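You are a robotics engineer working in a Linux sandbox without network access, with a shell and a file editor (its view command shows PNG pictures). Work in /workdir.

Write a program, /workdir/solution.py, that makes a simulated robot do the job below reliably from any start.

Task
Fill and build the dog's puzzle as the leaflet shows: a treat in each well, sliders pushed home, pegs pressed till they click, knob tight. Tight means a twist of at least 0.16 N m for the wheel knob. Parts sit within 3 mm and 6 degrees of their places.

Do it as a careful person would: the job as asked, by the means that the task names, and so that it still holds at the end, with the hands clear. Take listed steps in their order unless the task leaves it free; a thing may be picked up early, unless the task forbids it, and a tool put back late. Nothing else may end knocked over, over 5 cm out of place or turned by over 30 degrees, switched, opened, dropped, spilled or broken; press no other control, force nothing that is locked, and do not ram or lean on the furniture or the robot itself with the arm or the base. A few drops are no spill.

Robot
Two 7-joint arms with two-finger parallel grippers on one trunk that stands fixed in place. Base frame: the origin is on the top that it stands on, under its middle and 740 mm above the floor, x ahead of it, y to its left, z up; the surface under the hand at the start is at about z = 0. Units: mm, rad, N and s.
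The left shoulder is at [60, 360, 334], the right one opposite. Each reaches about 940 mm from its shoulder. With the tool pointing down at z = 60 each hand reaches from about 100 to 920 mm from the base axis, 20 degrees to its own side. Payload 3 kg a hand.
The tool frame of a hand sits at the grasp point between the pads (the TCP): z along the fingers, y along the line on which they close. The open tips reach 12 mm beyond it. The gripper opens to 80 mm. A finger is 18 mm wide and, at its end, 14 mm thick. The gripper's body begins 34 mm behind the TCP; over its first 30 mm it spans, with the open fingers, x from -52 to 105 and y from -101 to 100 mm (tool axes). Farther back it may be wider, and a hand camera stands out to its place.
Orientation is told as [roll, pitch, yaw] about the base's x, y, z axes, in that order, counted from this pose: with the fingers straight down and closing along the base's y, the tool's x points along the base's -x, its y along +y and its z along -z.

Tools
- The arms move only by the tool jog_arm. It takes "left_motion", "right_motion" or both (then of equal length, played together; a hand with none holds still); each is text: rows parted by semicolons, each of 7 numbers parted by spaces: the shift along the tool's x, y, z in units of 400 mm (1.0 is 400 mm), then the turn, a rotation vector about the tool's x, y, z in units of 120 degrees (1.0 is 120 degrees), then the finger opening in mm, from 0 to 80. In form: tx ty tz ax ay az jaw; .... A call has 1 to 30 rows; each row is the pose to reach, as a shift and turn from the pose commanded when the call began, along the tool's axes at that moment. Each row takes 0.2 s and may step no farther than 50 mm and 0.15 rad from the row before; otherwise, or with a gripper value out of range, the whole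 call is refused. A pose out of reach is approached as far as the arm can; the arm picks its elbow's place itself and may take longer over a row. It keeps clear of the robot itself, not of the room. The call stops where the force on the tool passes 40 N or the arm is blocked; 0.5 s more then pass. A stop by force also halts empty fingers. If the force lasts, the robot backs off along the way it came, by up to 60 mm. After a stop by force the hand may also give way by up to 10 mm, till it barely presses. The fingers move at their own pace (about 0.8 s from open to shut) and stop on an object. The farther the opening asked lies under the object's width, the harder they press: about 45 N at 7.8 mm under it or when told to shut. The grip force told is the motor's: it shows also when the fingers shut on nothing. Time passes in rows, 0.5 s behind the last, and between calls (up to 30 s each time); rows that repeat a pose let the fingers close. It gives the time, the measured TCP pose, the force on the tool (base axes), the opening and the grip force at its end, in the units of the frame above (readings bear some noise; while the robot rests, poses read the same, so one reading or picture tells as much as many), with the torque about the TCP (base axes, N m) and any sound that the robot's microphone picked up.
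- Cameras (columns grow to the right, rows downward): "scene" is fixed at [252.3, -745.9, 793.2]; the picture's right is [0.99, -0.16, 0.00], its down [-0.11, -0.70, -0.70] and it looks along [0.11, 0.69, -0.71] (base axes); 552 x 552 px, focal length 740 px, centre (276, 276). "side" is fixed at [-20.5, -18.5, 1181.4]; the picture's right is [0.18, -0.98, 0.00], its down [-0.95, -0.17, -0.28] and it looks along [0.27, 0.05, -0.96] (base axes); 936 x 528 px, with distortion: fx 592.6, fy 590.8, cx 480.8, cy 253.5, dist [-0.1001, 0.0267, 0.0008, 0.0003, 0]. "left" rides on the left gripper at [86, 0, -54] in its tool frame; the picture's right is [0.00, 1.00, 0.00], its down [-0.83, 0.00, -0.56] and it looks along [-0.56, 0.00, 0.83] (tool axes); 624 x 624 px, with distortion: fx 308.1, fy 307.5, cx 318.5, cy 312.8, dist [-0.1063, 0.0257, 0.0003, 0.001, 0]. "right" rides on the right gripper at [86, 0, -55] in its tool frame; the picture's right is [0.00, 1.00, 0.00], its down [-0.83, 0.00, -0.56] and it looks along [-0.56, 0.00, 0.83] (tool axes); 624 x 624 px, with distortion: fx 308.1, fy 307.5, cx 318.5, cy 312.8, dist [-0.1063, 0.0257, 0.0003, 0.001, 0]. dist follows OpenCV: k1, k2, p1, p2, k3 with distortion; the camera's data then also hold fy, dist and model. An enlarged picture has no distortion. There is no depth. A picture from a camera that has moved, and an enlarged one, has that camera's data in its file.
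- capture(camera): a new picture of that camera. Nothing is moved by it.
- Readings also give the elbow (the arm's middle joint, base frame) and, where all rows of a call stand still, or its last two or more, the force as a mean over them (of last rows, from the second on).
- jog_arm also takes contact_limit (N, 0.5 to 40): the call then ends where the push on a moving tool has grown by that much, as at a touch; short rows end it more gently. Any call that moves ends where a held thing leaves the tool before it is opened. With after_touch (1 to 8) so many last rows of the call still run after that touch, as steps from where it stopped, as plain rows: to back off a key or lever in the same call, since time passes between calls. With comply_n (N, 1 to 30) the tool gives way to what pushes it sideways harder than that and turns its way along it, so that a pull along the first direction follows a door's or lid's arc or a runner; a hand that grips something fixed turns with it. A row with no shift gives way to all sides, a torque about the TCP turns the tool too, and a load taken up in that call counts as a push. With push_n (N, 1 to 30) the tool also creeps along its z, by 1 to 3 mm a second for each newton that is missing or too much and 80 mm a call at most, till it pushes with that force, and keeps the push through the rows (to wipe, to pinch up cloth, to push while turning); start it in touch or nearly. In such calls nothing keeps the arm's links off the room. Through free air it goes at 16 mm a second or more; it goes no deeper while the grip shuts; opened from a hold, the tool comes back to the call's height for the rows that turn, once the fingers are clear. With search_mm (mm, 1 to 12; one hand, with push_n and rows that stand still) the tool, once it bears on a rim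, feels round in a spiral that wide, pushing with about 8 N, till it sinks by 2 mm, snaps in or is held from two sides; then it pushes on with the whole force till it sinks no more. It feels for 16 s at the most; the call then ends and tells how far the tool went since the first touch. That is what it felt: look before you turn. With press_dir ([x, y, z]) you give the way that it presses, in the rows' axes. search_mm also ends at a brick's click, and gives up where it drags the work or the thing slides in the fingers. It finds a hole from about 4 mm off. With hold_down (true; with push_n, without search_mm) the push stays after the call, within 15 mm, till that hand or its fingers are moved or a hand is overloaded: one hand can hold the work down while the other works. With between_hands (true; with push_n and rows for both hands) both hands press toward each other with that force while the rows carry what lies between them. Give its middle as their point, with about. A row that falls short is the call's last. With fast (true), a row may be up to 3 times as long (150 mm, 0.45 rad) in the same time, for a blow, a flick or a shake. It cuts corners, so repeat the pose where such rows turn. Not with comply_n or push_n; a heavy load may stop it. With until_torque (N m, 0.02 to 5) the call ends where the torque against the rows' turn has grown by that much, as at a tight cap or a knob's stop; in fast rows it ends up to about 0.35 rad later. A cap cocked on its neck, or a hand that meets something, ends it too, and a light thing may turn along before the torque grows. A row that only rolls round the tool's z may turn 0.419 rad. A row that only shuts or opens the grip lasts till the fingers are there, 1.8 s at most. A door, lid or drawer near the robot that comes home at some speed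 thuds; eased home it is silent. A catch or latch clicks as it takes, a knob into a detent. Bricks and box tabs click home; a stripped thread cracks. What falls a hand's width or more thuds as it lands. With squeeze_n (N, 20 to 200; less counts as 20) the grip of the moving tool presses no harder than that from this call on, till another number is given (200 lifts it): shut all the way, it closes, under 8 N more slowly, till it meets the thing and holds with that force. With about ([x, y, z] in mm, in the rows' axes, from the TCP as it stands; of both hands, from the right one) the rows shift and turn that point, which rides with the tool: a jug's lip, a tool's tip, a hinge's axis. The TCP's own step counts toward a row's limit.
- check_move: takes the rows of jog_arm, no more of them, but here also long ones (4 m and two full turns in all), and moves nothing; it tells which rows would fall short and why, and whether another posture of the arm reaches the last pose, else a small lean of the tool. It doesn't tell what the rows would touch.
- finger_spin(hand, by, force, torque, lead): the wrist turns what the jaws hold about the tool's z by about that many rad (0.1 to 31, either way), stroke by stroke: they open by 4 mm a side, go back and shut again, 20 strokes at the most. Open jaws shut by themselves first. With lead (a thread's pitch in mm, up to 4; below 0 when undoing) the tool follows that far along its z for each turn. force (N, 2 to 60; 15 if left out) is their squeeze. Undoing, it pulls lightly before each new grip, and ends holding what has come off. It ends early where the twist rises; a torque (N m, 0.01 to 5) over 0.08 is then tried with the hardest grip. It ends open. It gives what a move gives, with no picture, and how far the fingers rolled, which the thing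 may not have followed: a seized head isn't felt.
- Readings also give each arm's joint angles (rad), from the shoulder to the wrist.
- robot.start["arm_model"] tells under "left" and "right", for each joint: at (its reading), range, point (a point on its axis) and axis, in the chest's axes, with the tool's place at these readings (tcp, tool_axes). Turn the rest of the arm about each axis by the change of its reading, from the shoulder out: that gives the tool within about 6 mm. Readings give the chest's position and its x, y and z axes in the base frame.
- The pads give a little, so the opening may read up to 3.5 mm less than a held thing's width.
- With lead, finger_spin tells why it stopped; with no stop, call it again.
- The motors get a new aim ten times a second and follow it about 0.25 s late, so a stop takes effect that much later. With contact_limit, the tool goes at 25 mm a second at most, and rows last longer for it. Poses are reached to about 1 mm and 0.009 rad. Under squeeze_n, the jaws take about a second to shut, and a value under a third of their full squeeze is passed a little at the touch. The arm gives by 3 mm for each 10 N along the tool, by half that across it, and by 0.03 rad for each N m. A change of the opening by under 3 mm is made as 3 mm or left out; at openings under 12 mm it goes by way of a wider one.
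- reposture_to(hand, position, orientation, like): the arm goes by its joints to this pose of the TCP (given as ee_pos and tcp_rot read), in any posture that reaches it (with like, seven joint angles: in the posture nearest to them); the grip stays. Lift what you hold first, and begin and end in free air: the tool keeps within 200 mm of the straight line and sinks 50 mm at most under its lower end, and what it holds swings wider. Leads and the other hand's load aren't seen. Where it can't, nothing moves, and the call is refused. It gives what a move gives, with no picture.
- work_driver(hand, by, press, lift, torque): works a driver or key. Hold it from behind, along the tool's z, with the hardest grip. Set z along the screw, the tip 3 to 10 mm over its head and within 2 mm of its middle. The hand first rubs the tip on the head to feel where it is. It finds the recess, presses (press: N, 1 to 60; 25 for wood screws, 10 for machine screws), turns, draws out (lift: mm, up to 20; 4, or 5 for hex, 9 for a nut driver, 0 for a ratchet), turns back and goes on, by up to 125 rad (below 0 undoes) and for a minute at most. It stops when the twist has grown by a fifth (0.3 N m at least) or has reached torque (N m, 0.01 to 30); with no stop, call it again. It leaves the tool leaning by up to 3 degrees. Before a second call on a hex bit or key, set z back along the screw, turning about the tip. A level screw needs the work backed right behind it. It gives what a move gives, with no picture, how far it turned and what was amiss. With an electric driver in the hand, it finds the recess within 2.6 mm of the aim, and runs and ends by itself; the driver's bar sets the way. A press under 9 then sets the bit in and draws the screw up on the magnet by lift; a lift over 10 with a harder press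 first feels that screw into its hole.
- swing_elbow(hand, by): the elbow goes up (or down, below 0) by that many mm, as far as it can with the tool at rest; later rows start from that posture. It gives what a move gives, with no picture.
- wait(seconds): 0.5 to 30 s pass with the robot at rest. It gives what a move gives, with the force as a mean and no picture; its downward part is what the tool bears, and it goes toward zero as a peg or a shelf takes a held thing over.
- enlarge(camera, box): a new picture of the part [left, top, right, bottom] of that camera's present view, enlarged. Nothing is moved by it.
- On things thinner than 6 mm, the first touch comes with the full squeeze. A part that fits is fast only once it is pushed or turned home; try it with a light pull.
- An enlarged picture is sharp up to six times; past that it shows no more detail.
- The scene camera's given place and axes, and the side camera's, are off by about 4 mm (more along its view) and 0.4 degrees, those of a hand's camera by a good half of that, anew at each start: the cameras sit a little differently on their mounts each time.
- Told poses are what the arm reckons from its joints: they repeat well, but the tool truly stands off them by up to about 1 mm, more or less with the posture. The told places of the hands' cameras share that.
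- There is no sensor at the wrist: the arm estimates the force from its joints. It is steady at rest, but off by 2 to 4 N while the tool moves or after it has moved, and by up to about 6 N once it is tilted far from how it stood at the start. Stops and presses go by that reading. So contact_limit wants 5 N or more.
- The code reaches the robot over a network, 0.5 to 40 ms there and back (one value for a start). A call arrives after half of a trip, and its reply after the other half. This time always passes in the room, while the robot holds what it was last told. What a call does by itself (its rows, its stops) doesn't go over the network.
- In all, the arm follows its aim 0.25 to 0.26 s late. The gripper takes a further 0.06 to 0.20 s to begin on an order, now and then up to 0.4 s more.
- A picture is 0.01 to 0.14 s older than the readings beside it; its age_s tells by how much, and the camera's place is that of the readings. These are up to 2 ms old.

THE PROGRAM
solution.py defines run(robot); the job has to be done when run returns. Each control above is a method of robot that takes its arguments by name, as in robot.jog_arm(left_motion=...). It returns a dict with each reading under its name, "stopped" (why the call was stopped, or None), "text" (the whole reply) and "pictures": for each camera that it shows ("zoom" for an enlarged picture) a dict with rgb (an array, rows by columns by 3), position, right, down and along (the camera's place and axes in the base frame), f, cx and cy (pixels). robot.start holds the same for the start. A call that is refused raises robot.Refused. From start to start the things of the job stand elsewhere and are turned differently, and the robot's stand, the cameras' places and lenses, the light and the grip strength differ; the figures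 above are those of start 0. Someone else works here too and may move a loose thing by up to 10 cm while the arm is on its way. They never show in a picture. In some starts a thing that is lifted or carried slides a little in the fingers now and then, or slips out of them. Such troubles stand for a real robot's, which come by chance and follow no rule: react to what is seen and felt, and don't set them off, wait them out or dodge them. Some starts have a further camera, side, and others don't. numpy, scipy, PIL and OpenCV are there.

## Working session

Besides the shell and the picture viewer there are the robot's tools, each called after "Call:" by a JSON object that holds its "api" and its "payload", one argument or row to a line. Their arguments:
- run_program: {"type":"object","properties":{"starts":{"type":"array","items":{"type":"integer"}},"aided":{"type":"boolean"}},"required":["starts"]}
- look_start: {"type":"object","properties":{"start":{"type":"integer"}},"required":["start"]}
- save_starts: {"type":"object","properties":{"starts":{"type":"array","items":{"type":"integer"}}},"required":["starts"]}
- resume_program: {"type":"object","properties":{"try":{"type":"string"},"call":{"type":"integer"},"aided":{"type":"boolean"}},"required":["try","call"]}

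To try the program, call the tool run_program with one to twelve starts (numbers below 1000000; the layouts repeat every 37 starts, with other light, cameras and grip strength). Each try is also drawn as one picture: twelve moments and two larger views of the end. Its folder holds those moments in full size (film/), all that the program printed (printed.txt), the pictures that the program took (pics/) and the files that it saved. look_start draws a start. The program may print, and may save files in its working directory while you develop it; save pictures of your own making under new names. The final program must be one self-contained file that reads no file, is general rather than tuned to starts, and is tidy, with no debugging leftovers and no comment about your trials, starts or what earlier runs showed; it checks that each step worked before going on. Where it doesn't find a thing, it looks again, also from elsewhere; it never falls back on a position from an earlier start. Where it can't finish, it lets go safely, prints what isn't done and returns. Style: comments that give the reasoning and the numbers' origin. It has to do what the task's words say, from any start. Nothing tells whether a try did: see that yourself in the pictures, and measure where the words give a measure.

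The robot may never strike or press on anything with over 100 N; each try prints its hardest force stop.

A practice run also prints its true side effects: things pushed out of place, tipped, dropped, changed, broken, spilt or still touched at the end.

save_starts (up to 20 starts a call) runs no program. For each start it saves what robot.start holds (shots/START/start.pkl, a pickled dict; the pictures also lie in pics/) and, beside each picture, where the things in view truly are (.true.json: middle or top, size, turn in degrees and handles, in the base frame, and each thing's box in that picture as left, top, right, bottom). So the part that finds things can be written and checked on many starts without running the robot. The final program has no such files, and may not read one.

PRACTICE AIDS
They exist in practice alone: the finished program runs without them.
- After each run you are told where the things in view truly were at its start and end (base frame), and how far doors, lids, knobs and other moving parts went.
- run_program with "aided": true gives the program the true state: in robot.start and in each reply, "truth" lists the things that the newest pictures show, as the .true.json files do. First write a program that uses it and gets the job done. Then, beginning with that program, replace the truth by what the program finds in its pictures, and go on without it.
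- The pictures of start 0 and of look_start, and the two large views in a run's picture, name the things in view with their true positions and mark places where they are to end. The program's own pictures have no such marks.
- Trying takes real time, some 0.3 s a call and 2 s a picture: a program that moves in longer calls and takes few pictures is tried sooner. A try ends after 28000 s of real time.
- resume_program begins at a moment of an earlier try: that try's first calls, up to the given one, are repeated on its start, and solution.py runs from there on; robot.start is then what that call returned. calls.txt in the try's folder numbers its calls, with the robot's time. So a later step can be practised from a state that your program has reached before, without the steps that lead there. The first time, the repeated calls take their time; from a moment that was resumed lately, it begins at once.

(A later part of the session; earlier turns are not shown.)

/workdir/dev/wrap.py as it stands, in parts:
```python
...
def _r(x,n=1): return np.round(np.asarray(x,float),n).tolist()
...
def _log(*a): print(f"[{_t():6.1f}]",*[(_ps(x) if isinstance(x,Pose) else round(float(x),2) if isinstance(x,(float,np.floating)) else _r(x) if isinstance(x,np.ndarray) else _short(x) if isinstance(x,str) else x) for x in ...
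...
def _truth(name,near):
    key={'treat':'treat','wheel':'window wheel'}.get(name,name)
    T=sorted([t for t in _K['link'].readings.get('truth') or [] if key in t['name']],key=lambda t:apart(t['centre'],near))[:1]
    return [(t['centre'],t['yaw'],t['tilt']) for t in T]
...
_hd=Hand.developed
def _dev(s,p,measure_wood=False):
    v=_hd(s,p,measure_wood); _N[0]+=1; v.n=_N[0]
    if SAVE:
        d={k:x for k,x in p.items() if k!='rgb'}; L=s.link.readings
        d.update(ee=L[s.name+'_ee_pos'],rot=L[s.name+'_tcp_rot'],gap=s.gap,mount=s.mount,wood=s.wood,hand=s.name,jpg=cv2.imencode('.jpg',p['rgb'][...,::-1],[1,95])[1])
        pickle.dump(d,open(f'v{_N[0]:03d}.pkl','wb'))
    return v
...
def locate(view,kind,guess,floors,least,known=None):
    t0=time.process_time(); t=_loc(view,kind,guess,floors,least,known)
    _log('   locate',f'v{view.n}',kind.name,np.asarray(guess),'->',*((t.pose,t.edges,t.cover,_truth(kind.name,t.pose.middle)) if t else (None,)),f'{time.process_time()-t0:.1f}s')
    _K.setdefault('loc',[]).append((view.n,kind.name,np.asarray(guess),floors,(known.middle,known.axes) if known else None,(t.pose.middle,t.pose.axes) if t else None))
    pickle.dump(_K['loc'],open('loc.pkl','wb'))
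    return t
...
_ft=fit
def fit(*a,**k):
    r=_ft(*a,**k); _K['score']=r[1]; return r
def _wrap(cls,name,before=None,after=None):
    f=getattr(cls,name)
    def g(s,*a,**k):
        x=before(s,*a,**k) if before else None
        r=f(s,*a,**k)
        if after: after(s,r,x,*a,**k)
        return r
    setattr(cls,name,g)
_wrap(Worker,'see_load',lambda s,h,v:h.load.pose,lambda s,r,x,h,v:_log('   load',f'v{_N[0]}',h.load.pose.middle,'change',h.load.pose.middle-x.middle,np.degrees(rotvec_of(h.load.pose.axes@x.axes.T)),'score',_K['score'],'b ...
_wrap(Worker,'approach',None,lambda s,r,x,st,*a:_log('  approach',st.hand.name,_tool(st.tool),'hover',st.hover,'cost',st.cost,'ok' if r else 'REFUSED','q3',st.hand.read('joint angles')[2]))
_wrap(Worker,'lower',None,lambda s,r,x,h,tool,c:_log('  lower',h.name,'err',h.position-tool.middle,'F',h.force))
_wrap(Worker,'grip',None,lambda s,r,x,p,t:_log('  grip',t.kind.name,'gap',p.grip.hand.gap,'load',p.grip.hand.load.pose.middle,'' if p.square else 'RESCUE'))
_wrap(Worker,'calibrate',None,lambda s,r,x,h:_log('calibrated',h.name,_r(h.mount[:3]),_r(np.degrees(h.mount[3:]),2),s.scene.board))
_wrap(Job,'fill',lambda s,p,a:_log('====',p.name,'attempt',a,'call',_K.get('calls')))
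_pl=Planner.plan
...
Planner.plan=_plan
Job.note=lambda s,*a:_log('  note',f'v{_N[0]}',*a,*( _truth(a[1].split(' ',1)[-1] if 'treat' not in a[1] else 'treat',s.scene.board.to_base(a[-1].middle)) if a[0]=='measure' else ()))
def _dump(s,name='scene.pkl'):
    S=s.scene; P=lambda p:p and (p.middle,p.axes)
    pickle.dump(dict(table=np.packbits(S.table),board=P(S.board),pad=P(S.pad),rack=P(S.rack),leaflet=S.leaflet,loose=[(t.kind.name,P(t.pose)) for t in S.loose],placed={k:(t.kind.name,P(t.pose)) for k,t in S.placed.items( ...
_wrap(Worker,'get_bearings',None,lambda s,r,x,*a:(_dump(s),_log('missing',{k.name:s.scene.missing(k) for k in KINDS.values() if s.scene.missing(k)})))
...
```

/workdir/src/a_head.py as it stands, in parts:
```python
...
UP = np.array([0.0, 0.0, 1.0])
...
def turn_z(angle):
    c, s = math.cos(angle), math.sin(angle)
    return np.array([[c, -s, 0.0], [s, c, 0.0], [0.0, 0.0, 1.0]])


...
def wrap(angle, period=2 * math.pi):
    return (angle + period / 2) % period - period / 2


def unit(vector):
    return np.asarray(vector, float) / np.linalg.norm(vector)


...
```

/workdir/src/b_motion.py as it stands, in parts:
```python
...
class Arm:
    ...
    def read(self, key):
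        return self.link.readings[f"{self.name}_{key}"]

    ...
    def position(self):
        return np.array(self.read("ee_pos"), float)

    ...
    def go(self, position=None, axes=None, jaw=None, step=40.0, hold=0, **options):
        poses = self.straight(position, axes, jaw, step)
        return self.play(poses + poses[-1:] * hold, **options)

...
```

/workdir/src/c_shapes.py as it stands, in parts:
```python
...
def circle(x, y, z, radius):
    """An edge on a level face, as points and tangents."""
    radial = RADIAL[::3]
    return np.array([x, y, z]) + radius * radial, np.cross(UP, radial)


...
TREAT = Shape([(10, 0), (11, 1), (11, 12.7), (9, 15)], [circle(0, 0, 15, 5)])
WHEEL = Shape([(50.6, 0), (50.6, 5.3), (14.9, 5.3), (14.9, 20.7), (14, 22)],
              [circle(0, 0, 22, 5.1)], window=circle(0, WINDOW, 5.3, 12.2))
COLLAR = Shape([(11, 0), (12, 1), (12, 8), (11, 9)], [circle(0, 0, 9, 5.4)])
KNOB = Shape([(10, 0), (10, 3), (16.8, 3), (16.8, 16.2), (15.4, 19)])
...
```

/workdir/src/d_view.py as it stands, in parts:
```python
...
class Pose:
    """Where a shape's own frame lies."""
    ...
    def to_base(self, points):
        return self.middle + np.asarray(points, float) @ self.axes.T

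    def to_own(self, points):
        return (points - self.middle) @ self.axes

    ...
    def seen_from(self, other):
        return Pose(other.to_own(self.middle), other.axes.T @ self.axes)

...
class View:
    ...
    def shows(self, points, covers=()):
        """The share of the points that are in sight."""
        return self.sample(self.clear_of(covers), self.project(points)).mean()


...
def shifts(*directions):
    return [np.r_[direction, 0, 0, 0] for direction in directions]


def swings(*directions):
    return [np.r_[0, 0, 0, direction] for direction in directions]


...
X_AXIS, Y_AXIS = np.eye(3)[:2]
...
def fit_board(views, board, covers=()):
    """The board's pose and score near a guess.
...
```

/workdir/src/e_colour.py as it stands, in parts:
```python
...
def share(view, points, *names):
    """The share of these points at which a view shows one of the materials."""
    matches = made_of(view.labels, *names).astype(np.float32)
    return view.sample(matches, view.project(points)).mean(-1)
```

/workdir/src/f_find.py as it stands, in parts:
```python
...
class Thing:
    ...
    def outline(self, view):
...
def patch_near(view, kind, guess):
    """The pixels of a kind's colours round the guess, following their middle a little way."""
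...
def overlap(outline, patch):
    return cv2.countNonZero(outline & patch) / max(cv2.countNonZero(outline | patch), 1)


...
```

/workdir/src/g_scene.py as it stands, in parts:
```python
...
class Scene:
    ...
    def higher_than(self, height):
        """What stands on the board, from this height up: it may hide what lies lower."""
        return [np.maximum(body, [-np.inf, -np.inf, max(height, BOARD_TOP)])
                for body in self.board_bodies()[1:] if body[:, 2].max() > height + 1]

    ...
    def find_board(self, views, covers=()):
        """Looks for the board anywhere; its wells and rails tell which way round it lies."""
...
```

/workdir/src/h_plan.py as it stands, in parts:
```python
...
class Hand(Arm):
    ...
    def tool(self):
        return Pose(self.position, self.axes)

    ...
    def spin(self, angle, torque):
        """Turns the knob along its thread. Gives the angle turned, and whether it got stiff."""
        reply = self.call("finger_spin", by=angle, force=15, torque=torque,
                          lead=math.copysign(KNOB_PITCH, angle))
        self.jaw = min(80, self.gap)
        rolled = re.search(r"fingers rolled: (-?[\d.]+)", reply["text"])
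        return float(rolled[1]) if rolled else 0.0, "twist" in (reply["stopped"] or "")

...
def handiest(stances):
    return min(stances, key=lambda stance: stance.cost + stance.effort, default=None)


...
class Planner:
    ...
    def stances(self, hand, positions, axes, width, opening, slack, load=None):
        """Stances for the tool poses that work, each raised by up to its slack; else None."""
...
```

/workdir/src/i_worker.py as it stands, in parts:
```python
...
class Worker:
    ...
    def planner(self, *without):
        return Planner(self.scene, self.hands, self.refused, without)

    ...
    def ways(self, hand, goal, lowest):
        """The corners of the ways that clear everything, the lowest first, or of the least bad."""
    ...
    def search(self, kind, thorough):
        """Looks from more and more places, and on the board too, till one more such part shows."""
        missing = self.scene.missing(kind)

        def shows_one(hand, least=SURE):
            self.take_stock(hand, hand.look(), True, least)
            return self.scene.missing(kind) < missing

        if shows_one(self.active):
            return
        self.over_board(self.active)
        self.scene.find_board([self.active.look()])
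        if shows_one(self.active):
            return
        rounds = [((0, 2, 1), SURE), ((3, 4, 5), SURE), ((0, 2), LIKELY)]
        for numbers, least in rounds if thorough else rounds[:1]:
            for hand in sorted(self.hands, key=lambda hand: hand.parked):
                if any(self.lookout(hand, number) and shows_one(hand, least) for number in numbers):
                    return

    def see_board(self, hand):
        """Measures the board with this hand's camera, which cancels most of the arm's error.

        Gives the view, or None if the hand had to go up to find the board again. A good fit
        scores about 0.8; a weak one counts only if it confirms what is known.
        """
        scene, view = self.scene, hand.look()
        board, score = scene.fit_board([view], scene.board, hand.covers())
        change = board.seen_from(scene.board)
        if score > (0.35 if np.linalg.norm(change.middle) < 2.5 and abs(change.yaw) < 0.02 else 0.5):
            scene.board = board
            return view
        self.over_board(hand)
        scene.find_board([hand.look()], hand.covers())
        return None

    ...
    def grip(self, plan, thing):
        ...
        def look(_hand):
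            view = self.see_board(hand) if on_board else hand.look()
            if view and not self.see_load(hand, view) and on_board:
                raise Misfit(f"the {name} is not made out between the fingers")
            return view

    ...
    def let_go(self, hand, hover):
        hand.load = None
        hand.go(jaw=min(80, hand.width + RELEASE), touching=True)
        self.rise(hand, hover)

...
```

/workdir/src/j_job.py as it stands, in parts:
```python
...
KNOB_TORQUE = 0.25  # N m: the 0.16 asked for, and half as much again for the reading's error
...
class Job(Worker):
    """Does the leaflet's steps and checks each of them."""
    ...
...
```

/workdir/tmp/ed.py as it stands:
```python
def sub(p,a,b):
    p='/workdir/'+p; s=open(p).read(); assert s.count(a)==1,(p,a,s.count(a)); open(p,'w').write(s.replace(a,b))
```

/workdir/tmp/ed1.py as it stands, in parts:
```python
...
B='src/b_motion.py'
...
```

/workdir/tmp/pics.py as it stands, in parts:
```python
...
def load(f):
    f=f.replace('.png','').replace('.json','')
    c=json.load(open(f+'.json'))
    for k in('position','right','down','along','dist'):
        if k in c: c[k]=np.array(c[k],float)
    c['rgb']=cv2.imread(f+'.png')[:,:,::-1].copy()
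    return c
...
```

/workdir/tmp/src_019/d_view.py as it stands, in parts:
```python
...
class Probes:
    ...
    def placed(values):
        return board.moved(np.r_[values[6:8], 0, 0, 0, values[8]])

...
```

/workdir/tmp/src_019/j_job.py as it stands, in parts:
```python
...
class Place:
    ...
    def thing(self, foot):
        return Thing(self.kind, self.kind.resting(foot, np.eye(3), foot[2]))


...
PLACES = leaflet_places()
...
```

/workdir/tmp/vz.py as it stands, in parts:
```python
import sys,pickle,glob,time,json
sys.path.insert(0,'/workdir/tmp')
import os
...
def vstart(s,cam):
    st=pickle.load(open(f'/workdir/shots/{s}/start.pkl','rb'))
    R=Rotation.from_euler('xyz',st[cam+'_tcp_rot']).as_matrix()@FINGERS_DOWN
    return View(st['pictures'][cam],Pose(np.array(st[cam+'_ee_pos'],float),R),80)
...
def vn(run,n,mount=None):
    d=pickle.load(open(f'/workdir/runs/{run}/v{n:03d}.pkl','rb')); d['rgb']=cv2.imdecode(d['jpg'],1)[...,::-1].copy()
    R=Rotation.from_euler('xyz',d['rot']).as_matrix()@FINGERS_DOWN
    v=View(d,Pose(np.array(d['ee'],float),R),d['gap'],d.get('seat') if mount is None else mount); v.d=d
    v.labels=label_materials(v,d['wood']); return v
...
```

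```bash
KNOB_RUN = 2 * math.pi * 8 / KNOB_PITCH  # rad, from the thread's start down to the collar
HANDLE = 12.8  # from a slider's middle to the end of its handle


class Job(Worker):
    """Does the leaflet's steps and checks each of them."""

    def __init__(self, robot):
        super().__init__(robot)
        self.mishaps = (Trouble, robot.Refused, np.linalg.LinAlgError, cv2.error)
        self.fast = set()  # the places whose parts were felt to go on, in or under something
        self.screwed = 0.0  # how far the knob has been turned on its thread
        self.done, self.doubtful = set(), set()

    # Putting a part in

    def goal(self, place):
        board, shape = self.scene.board, place.kind.shape
        goal = Goal(board.to_base(place.entry), board.yaw if place.kind.period else None)
        if shape is TREAT:
            # The fingers don't fit into a well, so a treat is let go in the well's mouth, or
            # between the lips of a channel, and falls the rest.
            goal.slack, goal.give = BOARD_TOP + 6 - WELL_FLOOR, 0.25
        elif shape is PEG:
            goal.slack = 1.5
        elif shape is KNOB:  # the wrist has to turn it about its own axis
            goal.leans, goal.slop, goal.give = (0, 0), 0.04, 0.02
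        return goal

    def fetch(self, place):
        """Gives a hand that holds the place's part in a way that suits the place."""
        if self.active.load:
            return self.active
        kind, goal = place.kind, self.goal(place)
        things = [thing for thing in self.scene.loose if thing.kind is kind]
        if not things:
            raise Trouble(f"no {kind.name} is to be seen")
        plans = [self.planner(thing).plan(thing, goal, direct_only=True) for thing in things]
        thing = things[np.argmin([plan.cost if plan else math.inf for plan in plans])]
        for _ in range(4):
            hand, stop = self.take(thing, goal)
            if stop is None:
                return hand
            thing = self.set_down(hand, stop)
        raise Trouble(f"the {kind.name} can't be turned the right way")

    def insert(self, hand, place, attempt):
        put = self.bring(hand, lambda: self.goal(place), on_board=True)
        shape, seat = place.kind.shape, put.tool.middle[2]
        if shape is KNOB and np.linalg.norm(hand.load.pose.middle[:2]) > 2.5:
            raise Misfit("the knob sits too far off the wrist's axis")
        short = self.lower(put, seat + max(0, place.rim - hand.load.carried_by(put.tool).foot) + 4)
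        # Where a part has met the rim, a light push in a spiral finds the way in. That would
        # dent a treat, and it can turn the wheel, which therefore gets a new look first.
        if short > 1.5 and shape is not TREAT and (shape is not WHEEL or attempt):
            hand.go(hold=1, push_n=8, search_mm=3.5, press_dir=(hand.aim_axes.T @ -UP).tolist())
            short = hand.position[2] - seat
        if short > (1.2 if shape is TREAT else 2.0):  # a treat that touches the rim would tumble
            raise Trouble(f"the {place.kind.name} stays {short:.1f} mm above its seat")
        if shape is KNOB:  # half a turn makes the thread take before the fingers let go
            hand.go(hold=1, push_n=6)
            hand.load = None
            self.screwed = hand.spin(math.pi, KNOB_TORQUE)[0]
        elif shape in (WHEEL, COLLAR):
            self.fast.add(place.name)
        self.scene.placed[place.name] = place.thing(place.entry)
        self.let_go(hand, put.hover)

    # Checking a part

    def likeliest(self, place, view):
        """The part's pose by colour, along what freedom it has in its place; None if not found."""
        pose, kind = self.scene.placed[place.name].pose, place.kind
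        twists, points, materials = [np.zeros(6)], kind.shape.rings[-1] * [0.75, 0.75, 1], kind.materials
        if kind.shape is WHEEL:  # the board and a treat show through its window
            twists = [np.r_[0, 0, 0, 0.05 * step * UP] for step in range(-63, 63)]
            points = 0.8 * WHEEL.window + 0.2 * WHEEL.window.mean(0)
            materials = ("teal", "treat")
        elif kind.shape is SLIDER:
            twists = [np.r_[0, y - pose.middle[1], 0, 0, 0, 0] for y in range(-70, 64, 2)]
            points = 0.85 * SLIDER.hull[::8]
        poses = [pose.moved(twist).carried_by(self.scene.board) for twist in twists]
        shares = share(view, np.array([pose.to_base(points) for pose in poses]), *materials)
        best = np.argmax(shares - 0.001 * np.abs(twists) @ [1, 1, 1, WINDOW, WINDOW, WINDOW])
        return poses[best] if shares[best] > 0.3 else None

    def inspect(self, place, hand, view, covers):
        """The part's pose in the board's frame, if this view shows it in its place."""
        scene, shape = self.scene, place.kind.shape
        believed = scene.placed[place.name].pose
        if shape is TREAT:
            return believed if scene.shows_treat(view, place) else None
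        start = self.likeliest(place, view)
        if not start:
            return None
        freedom = shifts(2 * X_AXIS, 2 * Y_AXIS) + (swings(0.1 * UP) if place.kind.period else [])
        pose, score = fit([hand.zoom(view, start.middle, shape)], shape, start, freedom, (5, 2),
                          covers, above=BOARD_TOP + 0.5)
        pose = pose.seen_from(scene.board)
        # A part that sits too high also seems shifted, by half as much, to a slanting camera.
        off = np.linalg.norm((pose.middle - believed.middle)[:1 if shape is SLIDER else 2])
        unscrewed = shape is KNOB and place.name not in self.fast  # its height is open
        return pose if score > 0.3 and off < (6 if unscrewed else 2.5) else None

    def measure(self, place):
        """The part's pose in the board's frame, or None if two clear views don't show it there."""
        scene, shape = self.scene, place.kind.shape
        thing = scene.placed[place.name]
        face = thing.pose.to_base(WHEEL.window if shape is WHEEL else 0.75 * shape.rings[-1])
        hand, eyes, misses = self.active, [], 0
        while misses < 2:
            if len(eyes) > 5:
                raise Trouble(f"the {place.name} is hidden from all sides")
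            middle = scene.board.to_base(face.mean(0))
            sight = hand.eye - middle
            if eyes or not np.linalg.norm(sight[:2]) < sight[2] < 280:
                hand = self.viewpoint(middle, eyes)
            eyes.append(hand.eye)
            view, covers = self.see_board(hand), scene.higher_than(thing.top)
            if view and view.shows(scene.board.to_base(face), covers) > 0.7:
                pose = self.inspect(place, hand, view, covers)
                if pose:
                    return pose
                misses += 1
        return None

    def check(self, place):
        """The part's pose in the board's frame. One that isn't there has to be searched for,
        unless it is held fast: to pull at that would lift the board."""
        pose = self.measure(place)
        self.doubtful.discard(place.name)
        if not pose and place.name not in self.fast:
            del self.scene.placed[place.name]
            raise Trouble(f"the {place.name} is not seen in its place")
        if not pose:
            self.doubtful.add(place.name)
        return pose or self.scene.placed[place.name].pose

    # Bringing a part home

    def reach_with_fingers(self, place, ways):
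        """Brings shut fingers above the start of the best of the straight ways over a part.

        ways() gives the TCP's starts, its ends and the tool's axes, where the board now is.
        """
        def choose():
            planner, (*ends, axes) = self.planner(self.scene.placed[place.name]), ways()
            return handiest(
                replace(start, cost=max(start.cost, end.cost), onward=(end.tool,))
                for hand in self.hands
                for start, end in zip(*(planner.stances(hand, row, axes, 0, 0, 0.5) for row in ends))
                if start and end)

        stance = self.home_in(choose, self.see_board, jaw=0)
        if not stance:
            raise Trouble(f"no hand reaches the {place.name}")
        return stance, stance.onward[0].middle

    def push_home(self, place, seen):
        """Pushes a slider by its handle from behind, which leaves it free to follow its rails."""
        x, tips = place.home[0], BOARD_TOP + 14.5  # over the lips, and 12 mm down the handle

        def ways():
            board = self.scene.board
            axes = np.array([attitude(board.yaw + quarter * math.pi / 2, lean)
                             for quarter in range(4) for lean in GRIP_LEANS[[0, 1, 2, 3, 6]]])
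            pads = np.einsum("nij,mj->nmi", axes, box((-9, 9), (-14, 14), spread(-9, 12)))
            heights = tips - pads[..., 2].min(1)
            bearing = pads[..., 2] + heights[:, None] < BOARD_TOP + SLIDER.height
            lead = np.where(bearing, pads @ board.axes[:, 1], -np.inf).max(1)
            return *(board.to_base(np.column_stack([0 * lead + x, y - HANDLE - lead, heights]))
                     for y in (seen.middle[1] - 5, SLIDER_HOME)), axes

        start, end = self.reach_with_fingers(place, ways)
        hand, forward = start.hand, self.scene.board.axes[:, 1]
        if self.lower(start, start.tool.middle[2] + 18) > 2:
            raise Trouble(f"the fingers met something behind the {place.name}")
        self.fast.add(place.name)
        # The board itself slides at 8 N, so the last stretch is slow and ends at a touch.
        if apart(start.tool.middle, end) > 8:
            hand.go(end - 4 * forward, step=5, touching=True, contact_limit=GUARD)
        hand.go(end + 1.2 * forward, step=1, touching=True, contact_limit=5)
        reached = SLIDER_HOME + min(0, (hand.position - end) @ forward)
        self.scene.placed[place.name] = place.thing((x, reached, BOARD_TOP))
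        hand.go(hand.aim - 5 * forward)
        self.rise(hand, start.hover)

    def press_home(self, place):
        """Presses a peg on its top till it clicks."""
        def ways():
            leans = np.tile(GRIP_LEANS[:3], len(YAWS))
            axes = np.array([attitude(YAWS[k // 3], lean) for k, lean in enumerate(leans)])
            tips = np.array([[-9.0 * (lean > 0), 0, 12] for lean in leans])  # what touches first
            top = self.scene.board.to_base(place.entry + PEG.height * UP)
            start = top - np.einsum("nij,nj->ni", axes, tips)
            return start + 2 * UP, start - 6 * UP, axes

        start, end = self.reach_with_fingers(place, ways)
        hand = start.hand
        if self.lower(start, start.tool.middle[2] + 12) > 2:
            raise Trouble(f"the {place.name} stands too high to be in its hole")
        # The arm gives 3 mm for 10 N, so each deeper aim adds 10 N, up to the 40 N stop.
        for depth in (2.5, 5, 8, 11):
            reply = hand.go(end - depth * UP, step=1.5, touching=True)
            clicked = "snap" in reply["text"]
            if clicked or reply["stopped"]:
                break
        # A peg that is down, without the click being heard now, has clicked before.
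        if clicked or hand.position[2] < end[2] + 0.5:
            self.scene.placed[place.name] = place.thing(place.home)
        if clicked:
            self.fast.add(place.name)
        self.rise(hand, start.hover)

    def regrip(self, place, foot):
        """Brings open fingers straight down past the knob, round a part that is on the post."""
        stack = [thing for thing in self.scene.placed.values()
                 if apart(thing.pose.middle, POST) < 5 and thing.foot > place.home[2] - 1]

        def choose():
            grips = self.planner(*stack).grips(place.thing(foot).carried_by(self.scene.board))
            return next((grip for grip in grips if grip.tool.axes[2, 2] < -0.999), None)

        grip = self.home_in(choose, self.see_board, jaw=2 * KNOB.radius + APPROACH)
        if not grip:
            raise Trouble(f"no hand reaches the {place.name} from straight above")
        if self.lower(grip, POST_TOP + 35) > 2:
            raise Trouble(f"the fingers met something beside the {place.name}")
        grip.hand.width = 2 * KNOB.radius + 2
        return grip

    def turn_wheel(self, place, seen):
        grip = self.regrip(place, place.home)
        hand = grip.hand
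        hand.go(jaw=0, touching=True, squeeze_n=20)
        hand.go(axes=turn_z(-seen.yaw) @ hand.aim_axes, touching=True)
        self.let_go(hand, grip.hover + 20)

    def tighten(self, place):
        """Screws the knob down its thread till the twist rises.

        One that gets stiff before half of its run sits askew, and one that never does has not
        taken the thread: either is taken off again.
        """
        grip = self.regrip(place, np.mean([place.home, place.entry], 0))
        hand, stiff = grip.hand, False
        hand.go(touching=True, squeeze_n=200)  # the last turn needs the hardest grip
        while not stiff and self.screwed < 1.5 * KNOB_RUN:
            rolled, stiff = hand.spin(31.0, KNOB_TORQUE)
            self.screwed += rolled if stiff else max(rolled, math.pi)
        if stiff and self.screwed > KNOB_RUN / 2:
            self.scene.placed[place.name] = place.thing(place.home)
            self.fast.add(place.name)
            self.let_go(hand, grip.hover)
            return
        for _ in range(4):
            self.screwed = max(0.0, self.screwed - abs(hand.spin(-31.0, 2 * KNOB_TORQUE)[0]))
            if hand.gap < grip.width + 1:  # undoing ends with the fingers shut on what came off
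                knob = self.scene.placed.pop(place.name).carried_by(self.scene.board)
                hand.load, hand.jaw = Thing(knob.kind, knob.pose.seen_from(hand.tool)), 0.0
                raise Misfit("the knob did not run down its thread")
        raise Trouble("the knob neither gets tight nor comes off")

    def correction(self, place, seen):
        """What a part that is on the board still needs, or None."""
        shape = place.kind.shape
        high = self.scene.placed[place.name].foot > place.home[2] + 1
        if shape is SLIDER and seen.middle[1] < SLIDER_HOME - 1.8:  # the camera errs by 1 mm
            return lambda: self.push_home(place, seen)
        if shape is WHEEL and abs(seen.yaw) > 0.05:  # half of the 6 degrees allowed
            return lambda: self.turn_wheel(place, seen)
        if high:
            return lambda: self.press_home(place) if shape is PEG else self.tighten(place)
        return None

    # The whole job

    def fill(self, place, attempt):
        """One step of the leaflet, taken up wherever an earlier attempt left it."""
        scene, kind = self.scene, place.kind
        if place.name not in scene.placed and not self.active.load:
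            at_hand = any(thing.kind is kind for thing in scene.loose)
            if not at_hand or (attempt and scene.missing(kind) > 0):  # one may have been dropped
                self.search(kind, thorough=not at_hand)
        if place.name not in scene.placed:
            self.insert(self.fetch(place), place, attempt)
        for _ in range(3):
            correction = self.correction(place, self.check(place))
            if not correction:
                return
            correction()
        raise Trouble(f"the {place.name} is not home yet")

    def persist(self, what, step):
        """Runs a step till it works, and tells if it did. Each new attempt looks anew."""
        for attempt in range(TRIES):
            if attempt % 4 == 0:  # what the arms refuse depends on the posture they come from
                self.refused.clear()
            try:
                step(attempt)
                return True
            except self.mishaps as trouble:
                print(f"{what}: {trouble}")
                self.tidy_up(unload=isinstance(trouble, Misfit) or attempt % 3 == 2)
        return False

    def tidy_up(self, unload):
        for _ in range(3):
            try:
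                self.recover()
                if unload and self.active.load:
                    self.set_down(self.active)
                return
            except self.mishaps as trouble:
                print(trouble)

    def work(self):
        """Goes through the leaflet, then looks once more at all that can still be seen."""
        if not self.persist("looking round", self.get_bearings):
            return
        in_sight = [place for place in PLACES if place.kind.shape not in (TREAT, COLLAR)]
        for place in PLACES + in_sight:
            self.done.discard(place.name)
            if self.persist(place.name, lambda attempt, place=place: self.fill(place, attempt)):
                self.done.add(place.name)
            elif place.name not in self.fast:  # the later steps would shut a gap in
                return

    def withdraw(self):
        self.tidy_up(unload=True)
        for hand in sorted(self.hands, key=lambda hand: hand is not self.active):
            with contextlib.suppress(*self.mishaps):
                self.park(hand)

    def report(self):
        left = [place.name for place in PLACES if place.name not in self.done]
        print("Not done: " + ", ".join(left) if left else "The puzzle is filled and built.")
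        if self.doubtful:
            print("Felt to go home, but not seen there: " + ", ".join(sorted(self.doubtful)))


def run(robot):
    job = Job(robot)
    try:
        job.work()
    finally:
        job.withdraw()
        job.report()
EOF
cd /workdir; dev/build.sh
```

```text
src/i_worker.py: 231: 101
src/j_job.py: 80: 105
src/j_job.py: 157: 101
```

```bash
cd /workdir/tmp && cat > e4.py <<'EOF'
from ed import sub
J='src/j_job.py'; W='src/i_worker.py'
sub(J,'''        if shape is KNOB:  # half a turn makes the thread take before the fingers let go
            hand.go(hold=1, push_n=6)
            hand.load = None
            self.screwed = hand.spin(math.pi, KNOB_TORQUE)[0]
        elif shape in (WHEEL, COLLAR):
            self.fast.add(place.name)
        self.scene.placed[place.name] = place.thing(place.entry)
''','''        self.scene.placed[place.name], hand.load = place.thing(place.entry), None
        if shape is KNOB:  # half a turn makes the thread take before the fingers let go
            hand.go(hold=1, push_n=6)
            self.screwed = hand.spin(math.pi, KNOB_TORQUE)[0]
        elif shape in (WHEEL, COLLAR):
            self.fast.add(place.name)
''')
sub(J,'''        twists, points, materials = [np.zeros(6)], kind.shape.rings[-1] * [0.75, 0.75, 1], kind.materials
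''','''        twists, materials = [np.zeros(6)], kind.materials
        points = kind.shape.rings[-1] * [0.75, 0.75, 1]
''')
sub(J,'''        unscrewed = shape is KNOB and place.name not in self.fast  # its height is open
        return pose if score > 0.3 and off < (6 if unscrewed else 2.5) else None
''','''        return pose if score > 0.3 and off < (6 if self.stands_proud(place) else 2.5) else None
''')
sub(J,'''    def likeliest(self, place, view):''','''    def stands_proud(self, place):
        """Whether a peg or the knob has yet to go down; its height is open till then."""
        return self.scene.placed[place.name].foot > place.home[2] + 1

    def likeliest(self, place, view):''')
sub(J,'''        high = self.scene.placed[place.name].foot > place.home[2] + 1
''','')
sub(J,'''        if high:
''','''        if self.stands_proud(place):
''')
sub(J,'''            planner, (*ends, axes) = self.planner(self.scene.placed[place.name]), ways()
            return handiest(
                replace(start, cost=max(start.cost, end.cost), onward=(end.tool,))
                for hand in self.hands
                for start, end in zip(*(planner.stances(hand, row, axes, 0, 0, 0.5) for row in ends))
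                if start and end)
''','''            planner, (*ends, axes) = self.planner(self.scene.placed[place.name]), ways()
            pairs = [pair for hand in self.hands for pair in
                     zip(*(planner.stances(hand, row, axes, 0, 0, 0.5) for row in ends))]
            return handiest(replace(start, cost=max(start.cost, end.cost), onward=(end.tool,))
                            for start, end in pairs if start and end)
''')
sub(J,'hand.position[2] < end[2] + 0.5:','hand.position[2] < end[2] + 2:')
sub(J,'self.let_go(hand, grip.hover + 20)','self.let_go(hand, grip.hover)')
sub(W,'''        if score > (0.35 if np.linalg.norm(change.middle) < 2.5 and abs(change.yaw) < 0.02 else 0.5):
''','''        confirms = np.linalg.norm(change.middle) < 2.5 and abs(change.yaw) < 0.02
        if score > (0.35 if confirms else 0.5):
''')
sub(W,'''        self.scene.find_board([self.active.look()])
        if shows_one''','''        with contextlib.suppress(Trouble):  # were it moved, its parts would pass for loose ones
            self.see_board(self.active)
        if shows_one''')
D='dev/wrap.py'
sub(D,'''def _dev(s,p,measure_wood=False):
    v=_hd(s,p,measure_wood);''','''def _dev(s,p):
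    v=_hd(s,p);''')
sub(D,'mount=s.mount','seat=s.seat')
sub(D,"mounts=[h.mount for h in s.hands]","seats=[h.seat for h in s.hands]")
sub(D,"*((t.pose,t.edges,t.cover,_truth","*((t.pose,_ft([view],kind.shape,t.pose,shifts(0.01*X_AXIS),())[1],overlap(t.outline(view),patch_near(view,kind,guess)),_truth")
sub(D,'''    r=_ft(*a,**k); _K['score']=r[1]; return r''','''    r=_ft(*a,**k); _K['score']=r[1]; _K['pose']=r[0]; _K.setdefault('scores',[]).append(round(r[1],2)); return r''')
sub(D,'''_wrap(Worker,'see_load',lambda s,h,v:h.load.pose,''','''_wrap(Worker,'see_load',lambda s,h,v:(_K.update(scores=[]),h.load.pose)[1],''')
sub(D,"'score',_K['score'],'base'","'score',_K['scores'],'base'")
sub(D,"'q3',st.hand.read('joint angles')[2]))","'q',_r(st.hand.joints)))")
sub(D,'''_wrap(Worker,'lower',None,lambda s,r,x,h,tool,c:_log('  lower',h.name,'err',h.position-tool.middle,'F',h.force))''','''_wrap(Worker,'lower',None,lambda s,r,x,st,c:_log('  lower',st.hand.name,'err',st.hand.position-st.tool.middle,'F',st.hand.read('contact_force')))
_wrap(Arm,'untwist',lambda s:_log('  untwist',s.name,_r(s.joints)),lambda s,r,x:_log('  untwisted',_r(s.joints)))
_wrap(Worker,'search',lambda s,k,thorough:_log('  search',k.name,thorough))
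_wrap(Worker,'set_down',lambda s,*a:_log('  set_down'))''')
sub(D,'''_wrap(Worker,'calibrate',None,lambda s,r,x,h:_log('calibrated',h.name,_r(h.mount[:3]),_r(np.degrees(h.mount[3:]),2),s.scene.board))
''','''_cs=camera_seat
def camera_seat(v):
    r=_cs(v); _log('seat',r,_K['score']); return r
''')
s=open('/workdir/'+D).read()
import re
i=s.index('Job.note='); j=s.index('\n',i)
s=s[:i]+'''def _insp(s,r,x,place,h,v,c):
    nm=place.kind.name; B=s.scene.board
    _log('  inspect',f'v{v.n}',place.name,'->',r,*((_K['score'],_K['pose'].seen_from(B)) if nm!='treat' else ()),[(_r(B.to_own(np.array(t[0]))),round(t[1]-math.degrees(B.yaw),1),t[2]) for t in _truth(nm,B.to_base(place.home))])
_wrap(Job,'inspect',None,_insp)'''+s[j:]
open('/workdir/'+D,'w').write(s)
EOF
python3 e4.py; cd ..; dev/build.sh dev/wrap.py; cat > tmp/k7.py <<'EOF'
from vz import *
import re
class Rob:
    class Refused(Exception): pass
    def __init__(s,n): s.start=pickle.load(open(f'/workdir/shots/{n%37}/start.pkl','rb'))
P={p.name:p for p in PLACES}
for s in (0,2,9,17):
    run=f'019_start{s}'; job=Job(Rob(s)); S=job.scene; seats={h:camera_seat(vstart(s,h)) for h in('left','right')}
    neg=[]
    for l in open(f'/workdir/runs/{run}/log.txt'):
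        m=re.search(r'board \[(\d+)\] (\[.*?\]) (\S+) score',l)
        if m: n=int(m[1]); B=Pose(np.array([*eval(m[2]),0.]),turn_z(math.radians(float(m[3]))))
        m=re.search(r'note v(\d+) measure (.*?) (0\.\d+) (\S+) (\[.*?\]) yaw (\S+)',l)
        if m:
            place=P[m[2]]; v=vn(run,n); se=seats[v.d['hand']]; v=vn(run,n,se); z=vn(run,int(m[1]),se)
            mid=np.array(eval(m[5])); foot=(*(mid[:2] if place.kind.name=='slider' else place.home[:2]),mid[2]-place.kind.shape.height/2)
            S.placed[place.name]=th=place.thing(foot); S.board=B; S.board,bs=S.fit_board([v],B)
            shape=place.kind.shape; face=th.pose.to_base(WHEEL.window if shape is WHEEL else .75*shape.rings[-1]); cov=S.higher_than(th.top)
            vis=v.shows(S.board.to_base(face),cov); sight=v.camera.middle-S.board.to_base(face.mean(0))
            class H: zoom=lambda *a:z
            if shape is TREAT:
                sh=lambda p:share(v,S.board.to_base(circle(*p.home[:2],23.5,6)[0]),'treat')
                neg+=[round(float(sh(p)),2) for p in PLACES[:8] if p.name not in S.placed]
                print(s,place.name,'vis',round(vis,2),'ang',round(math.degrees(math.acos(unit(sight)[2]))),'share',round(float(sh(place)),2))
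            else:
                st=job.likeliest(place,v); r=job.inspect(place,H(),v,cov)
                sc=st and fit([z],shape,st,shifts(2*X_AXIS,2*Y_AXIS)+(swings(.1*UP) if place.kind.period else []),(5,2),cov,above=31.5)[1]
                print(s,place.name,'vis',round(vis,2),'ang',round(math.degrees(math.acos(unit(sight)[2]))),st and (st.seen_from(S.board).middle.round(1),round(math.degrees(st.seen_from(S.board).yaw))),'->',r and (r.middle.round(1),round(math.degrees(r.yaw),1)),sc and round(sc,2),'old',m[3],m[5],m[6])
    print('neg',max(neg))
EOF
cd tmp; python3 k7.py
```

```text
0 treat 1 vis 1.0 ang 31 share 0.97
0 treat 2 vis 1.0 ang 29 share 0.65
0 treat 3 vis 1.0 ang 22 share 0.71
0 treat 4 vis 1.0 ang 13 share 0.63
0 treat 5 vis 1.0 ang 1 share 0.38
0 treat 6 vis 1.0 ang 26 share 1.0
0 treat 7 vis 1.0 ang 28 share 1.0
neg 0.0
2 treat 1 vis 1.0 ang 32 share 0.98
2 treat 2 vis 1.0 ang 32 share 0.98
2 treat 3 vis 1.0 ang 29 share 0.97
2 treat 4 vis 1.0 ang 22 share 0.59
2 treat 5 vis 1.0 ang 13 share 0.85
2 treat 6 vis 1.0 ang 29 share 0.85
2 treat 7 vis 1.0 ang 32 share 0.92
2 treat 8 vis 1.0 ang 14 share 1.0
2 wheel vis 1.0 ang 41 (array([-0., 40., 42.]), -3) -> (array([-0.4, 40.7, 42. ]), 0.1) 0.54 old 0.53 [-0.2, 40.4, 42.0] 0.2
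2 collar vis 0.78 ang 35 (array([ 0. , 40. , 57.5]), 0) -> (array([ 0.3, 40.5, 57.5]), -0.0) 0.93 old 0.87 [0.2, 40.2, 57.5] 0.0
2 knob vis 1.0 ang 36 (array([ 0. , 40. , 79.5]), 0) -> (array([-0.7, 38.3, 79.5]), -0.0) 0.68 old 0.67 [-1.3, 38.0, 79.5] 0.0
2 knob vis 1.0 ang 34 (array([-0. , 40. , 71.5]), 0) -> (array([ 0.7, 38.8, 71.5]), 0.0) 0.76 old 0.78 [0.5, 38.8, 71.5] 0.0
2 first slider vis 1.0 ang 39 (array([-117.8,  -44. ,   44.5]), 0) -> (array([-117.6,  -44.5,   44.5]), -0.2) 0.75 old 0.74 [-117.8, -44.6, 44.5] -0.0
2 first slider vis 1.0 ang 43 (array([-117.8,   62. ,   44.5]), 0) -> (array([-117.9,   62.2,   44.5]), -0.5) 0.68 old 0.69 [-117.8, 62.6, 44.5] -0.5
2 second slider vis 1.0 ang 37 (array([117.5, -42. ,  44.5]), 0) -> (array([117.2, -44.2,  44.5]), -0.1) 0.82 old 0.79 [117.5, -44.0, 44.5] -0.1
2 second slider vis 1.0 ang 38 (array([118.2,  62. ,  44.5]), 0) -> (array([118.1,  62.7,  44.5]), -0.0) 0.63 old 0.63 [118.2, 62.8, 44.5] -0.5
2 first peg vis 1.0 ang 30 (array([-118.,   -8.,   41.]), 0) -> (array([-116.5,  -10.9,   41. ]), 0.0) 0.67 old 0.67 [-116.2, -10.1, 41.0] 0.0
2 first peg vis 1.0 ang 31 (array([-118.,   -8.,   35.]), 0) -> (array([-117.6,   -9. ,   35. ]), 0.0) 0.84 old 0.84 [-117.8, -8.0, 35.0] 0.0
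2 second peg vis 1.0 ang 31 (array([118.,  -8.,  41.]), 0) -> (array([117.2,  -7.3,  41. ]), -0.0) 0.75 old 0.74 [117.5, -7.7, 41.0] 0.0
2 second peg vis 1.0 ang 32 (array([118.,  -8.,  35.]), 0) -> (array([117.6,  -7.8,  35. ]), 0.0) 0.79 old 0.8 [117.6, -7.7, 35.0] 0.0
2 red cone vis 1.0 ang 47 (array([-54. , -64. ,  44.5]), 0) -> (array([-54.3, -63.7,  44.5]), -0.0) 0.81 old 0.81 [-54.1, -63.6, 44.5] 0.0
2 yellow cone vis 1.0 ang 27 (array([ -0. , -64. ,  44.5]), 0) -> (array([  0.2, -64.2,  44.5]), 0.0) 0.75 old 0.72 [0.3, -64.3, 44.5] 0.0
2 blue cone vis 1.0 ang 14 (array([ 54. , -64. ,  44.5]), 0) -> (array([ 53.4, -64.6,  44.5]), -0.0) 0.77 old 0.75 [53.5, -64.7, 44.5] 0.0
neg 0.0
9 treat 1 vis 0.75 ang 31 share 0.8
9 treat 2 vis 1.0 ang 22 share 1.0
9 treat 3 vis 1.0 ang 32 share 0.99
9 treat 4 vis 1.0 ang 40 share 0.9
9 treat 5 vis 1.0 ang 13 share 0.35
9 treat 6 vis 1.0 ang 22 share 1.0
9 treat 7 vis 1.0 ang 42 share 0.97
9 treat 8 vis 1.0 ang 38 share 0.98
9 wheel vis 1.0 ang 24 (array([ 0., 40., 42.]), 0) -> (array([ 0.2, 39.2, 42. ]), 1.9) 0.61 old 0.58 [0.3, 39.1, 42.0] 1.9
9 collar vis 0.78 ang 24 (array([ 0. , 40. , 57.5]), 0) -> (array([-0.4, 40.2, 57.5]), -0.0) 0.91 old 0.87 [-0.4, 40.1, 57.5] 0.0
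9 knob vis 1.0 ang 37 (array([-0. , 40. , 79.5]), 0) -> (array([-1.6, 40. , 79.5]), 0.0) 0.76 old 0.75 [-2.0, 39.9, 79.5] 0.0
9 knob vis 1.0 ang 35 (array([-0. , 40. , 71.5]), 0) -> (array([-0.4, 40.9, 71.5]), 0.0) 0.79 old 0.81 [0.0, 40.8, 71.5] 0.0
9 first slider vis 1.0 ang 40 (array([-118.5,  -44. ,   44.5]), 0) -> (array([-118.4,  -44.6,   44.5]), 0.4) 0.75 old 0.78 [-118.5, -44.7, 44.5] 0.1
9 first slider vis 1.0 ang 27 (array([-117.7,   62. ,   44.5]), 0) -> (array([-117.8,   62.9,   44.5]), -0.3) 0.65 old 0.65 [-117.7, 63.2, 44.5] 0.1
9 second slider vis 1.0 ang 8 (array([117.6, -48. ,  44.5]), 0) -> (array([117.5, -45. ,  44.5]), -0.1) 0.7 old 0.75 [117.6, -44.8, 44.5] -0.1
9 second slider vis 1.0 ang 38 (array([117.8,  62. ,  44.5]), 0) -> (array([118.4,  62.3,  44.5]), -0.3) 0.68 old 0.66 [117.8, 62.2, 44.5] -0.1
9 first peg vis 1.0 ang 4 (array([-118.,   -8.,   41.]), 0) -> (array([-116.6,   -8.4,   41. ]), -0.0) 0.69 old 0.71 [-116.5, -8.7, 41.0] 0.0
9 first peg vis 1.0 ang 32 (array([-118.,   -8.,   35.]), 0) -> (array([-118.3,   -8.2,   35. ]), 0.0) 0.78 old 0.75 [-118.5, -8.5, 35.0] 0.0
9 second peg vis 1.0 ang 31 (array([118.,  -8.,  41.]), 0) -> (array([116.3,  -8.4,  41. ]), -0.0) 0.78 old 0.77 [116.0, -8.4, 41.0] 0.0
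9 second peg vis 1.0 ang 32 (array([118.,  -8.,  35.]), 0) -> (array([118.1,  -7.3,  35. ]), 0.0) 0.84 old 0.81 [117.9, -7.4, 35.0] 0.0
9 red cone vis 1.0 ang 26 (array([-54. , -64. ,  44.5]), 0) -> (array([-53.8, -64.4,  44.5]), 0.0) 0.84 old 0.83 [-53.7, -64.5, 44.5] 0.0
9 yellow cone vis 1.0 ang 26 (array([  0. , -64. ,  44.5]), 0) -> (array([ -0.2, -64. ,  44.5]), -0.0) 0.76 old 0.73 [-0.0, -64.1, 44.5] 0.0
9 blue cone vis 1.0 ang 16 (array([ 54. , -64. ,  44.5]), 0) -> (array([ 54.7, -63.7,  44.5]), -0.0) 0.78 old 0.73 [54.1, -64.4, 44.5] 0.0
neg 0.0
17 treat 1 vis 0.1 ang 31 share 0.09
17 treat 2 vis 1.0 ang 31 share 0.66
17 treat 3 vis 1.0 ang 22 share 0.99
17 treat 4 vis 1.0 ang 8 share 0.53
17 treat 5 vis 1.0 ang 2 share 0.71
17 treat 6 vis 1.0 ang 31 share 0.64
17 treat 7 vis 1.0 ang 9 share 0.87
17 treat 8 vis 1.0 ang 29 share 0.69
17 wheel vis 1.0 ang 38 (array([-0., 40., 42.]), 3) -> (array([-1. , 40.5, 42. ]), -0.1) 0.73 old 0.58 [-0.4, 41.2, 42.0] -0.2
17 collar vis 0.79 ang 34 (array([-0. , 40. , 57.5]), 0) -> (array([-1.7, 40.3, 57.5]), 0.0) 0.93 old 0.9 [-0.7, 40.9, 57.5] -0.0
neg 0.0
```

```bash
cd /workdir/tmp; sed -e "s/print(s,place.name,'vis',round(vis,2),'ang',round(math.degrees(math.acos(unit(sight)\[2\]))),'share',round(float(sh(place)),2))/lab=lambda p:{k:round(float(x),2) for k in MATERIALS if (x:=share(v,S.board.to_base(circle(*p.home[:2],23.5,6)[0]),k))>0.02}; sh(place)<0.8 and (print(s,place.name,lab(place),[lab(p) for p in PLACES[:8] if p.name not in S.placed][:3]),ims.append(overlay(v,[(TREAT,th.pose.carried_by(S.board))],2.2,260)))/" -e "s/^P={/ims=[];P={/" -e "s/^                print(s,place.name,'vis.*old.*//" k7.py > k8.py; echo "cv2.imwrite('o.png',mont(ims,6))" >> k8.py; cat mont.py; python3 k8.py
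```

```text
import cv2, numpy as np, sys, glob, os
def mont(files, cols, scale=1.0, out='tmp/m.png', labels=None):
    ims=[]
    for i,f in enumerate(files):
        im=cv2.imread(f) if isinstance(f,str) else f
        if im is None: continue
        im=cv2.resize(im,None,fx=scale,fy=scale,interpolation=cv2.INTER_AREA if scale<1 else cv2.INTER_CUBIC)
        lab=labels[i] if labels else (f[-30:] if isinstance(f,str) else '')
        cv2.putText(im,str(lab),(3,14),0,0.45,(0,255,255),1)
        ims.append(im)
    h=max(i.shape[0] for i in ims); w=max(i.shape[1] for i in ims)
    rows=(len(ims)+cols-1)//cols
    M=np.zeros((rows*h,cols*w,3),np.uint8)
    for k,im in enumerate(ims):
        M[(k//cols)*h:(k//cols)*h+im.shape[0],(k%cols)*w:(k%cols)*w+im.shape[1]]=im
    cv2.imwrite(out,M)
if __name__=='__main__':
    mont(sys.argv[4:],int(sys.argv[2]),float(sys.argv[3]),sys.argv[1])
0 treat 2 {'treat': 0.65, 'rack': 0.35} [{'teal': 1.0}, {'teal': 0.33, 'black': 0.67}, {'teal': 1.0}]
0 treat 3 {'wood': 0.03, 'treat': 0.71, 'rack': 0.26} [{'teal': 0.15, 'black': 0.85}, {'teal': 0.9, 'black': 0.08}, {'black': 0.99}]
0 treat 4 {'treat': 0.63, 'rack': 0.37} [{}, {'teal': 0.45, 'black': 0.55}, {'teal': 0.32, 'black': 0.68}]
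0 treat 5 {'treat': 0.38, 'rack': 0.62} [{'teal': 0.69, 'black': 0.31}, {'teal': 0.74, 'black': 0.26}, {'teal': 0.8, 'black': 0.2}]
neg 0.0
2 treat 4 {'treat': 0.59, 'rack': 0.4} [{}, {'teal': 0.18, 'black': 0.82}, {'teal': 0.74, 'black': 0.26}]
neg 0.0
9 treat 1 {'wood': 0.07, 'treat': 0.8, 'rack': 0.11} [{'teal': 1.0}, {'teal': 0.98}, {'teal': 1.0}]
9 treat 5 {'wood': 0.02, 'treat': 0.35, 'rack': 0.63} [{'blue': 0.04, 'teal': 0.83, 'black': 0.13}, {'blue': 0.04, 'teal': 0.71, 'black': 0.24}, {'teal': 1.0}]
neg 0.0
17 treat 1 {'wood': 0.04, 'treat': 0.09, 'rack': 0.06, 'teal': 0.27, 'black': 0.13, 'pale': 0.41} [{'teal': 0.97, 'black': 0.03}, {'teal': 0.89, 'black': 0.11}, {'teal': 1.0}]
17 treat 2 {'wood': 0.2, 'treat': 0.66, 'rack': 0.14} [{'teal': 1.0}, {}, {}]
17 treat 4 {'wood': 0.16, 'treat': 0.53, 'rack': 0.3} [{}, {'teal': 0.66, 'black': 0.34}, {'teal': 0.59, 'black': 0.41}]
17 treat 5 {'treat': 0.71, 'rack': 0.28} [{}, {}, {}]
17 treat 6 {'wood': 0.04, 'treat': 0.64, 'rack': 0.11, 'orange': 0.03, 'teal': 0.03, 'black': 0.15} [{'blue': 0.02, 'teal': 0.25, 'black': 0.72}, {'teal': 0.79, 'black': 0.21}]
17 treat 8 {'wood': 0.08, 'treat': 0.69, 'rack': 0.24} []
neg 0.0Traceback (most recent call last):
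  File "/workdir/tmp/k8.py", line 30, in <module>
    cv2.imwrite('o.png',mont(ims,6))
    ~~~~~~~~~~~^^^^^^^^^^^^^^^^^^^^^
cv2.error: OpenCV(4.12.0) /io/opencv/modules/imgcodecs/src/loadsave.cpp:1146: error: (-215:Assertion failed) !_img.empty() in function 'imwrite'
```

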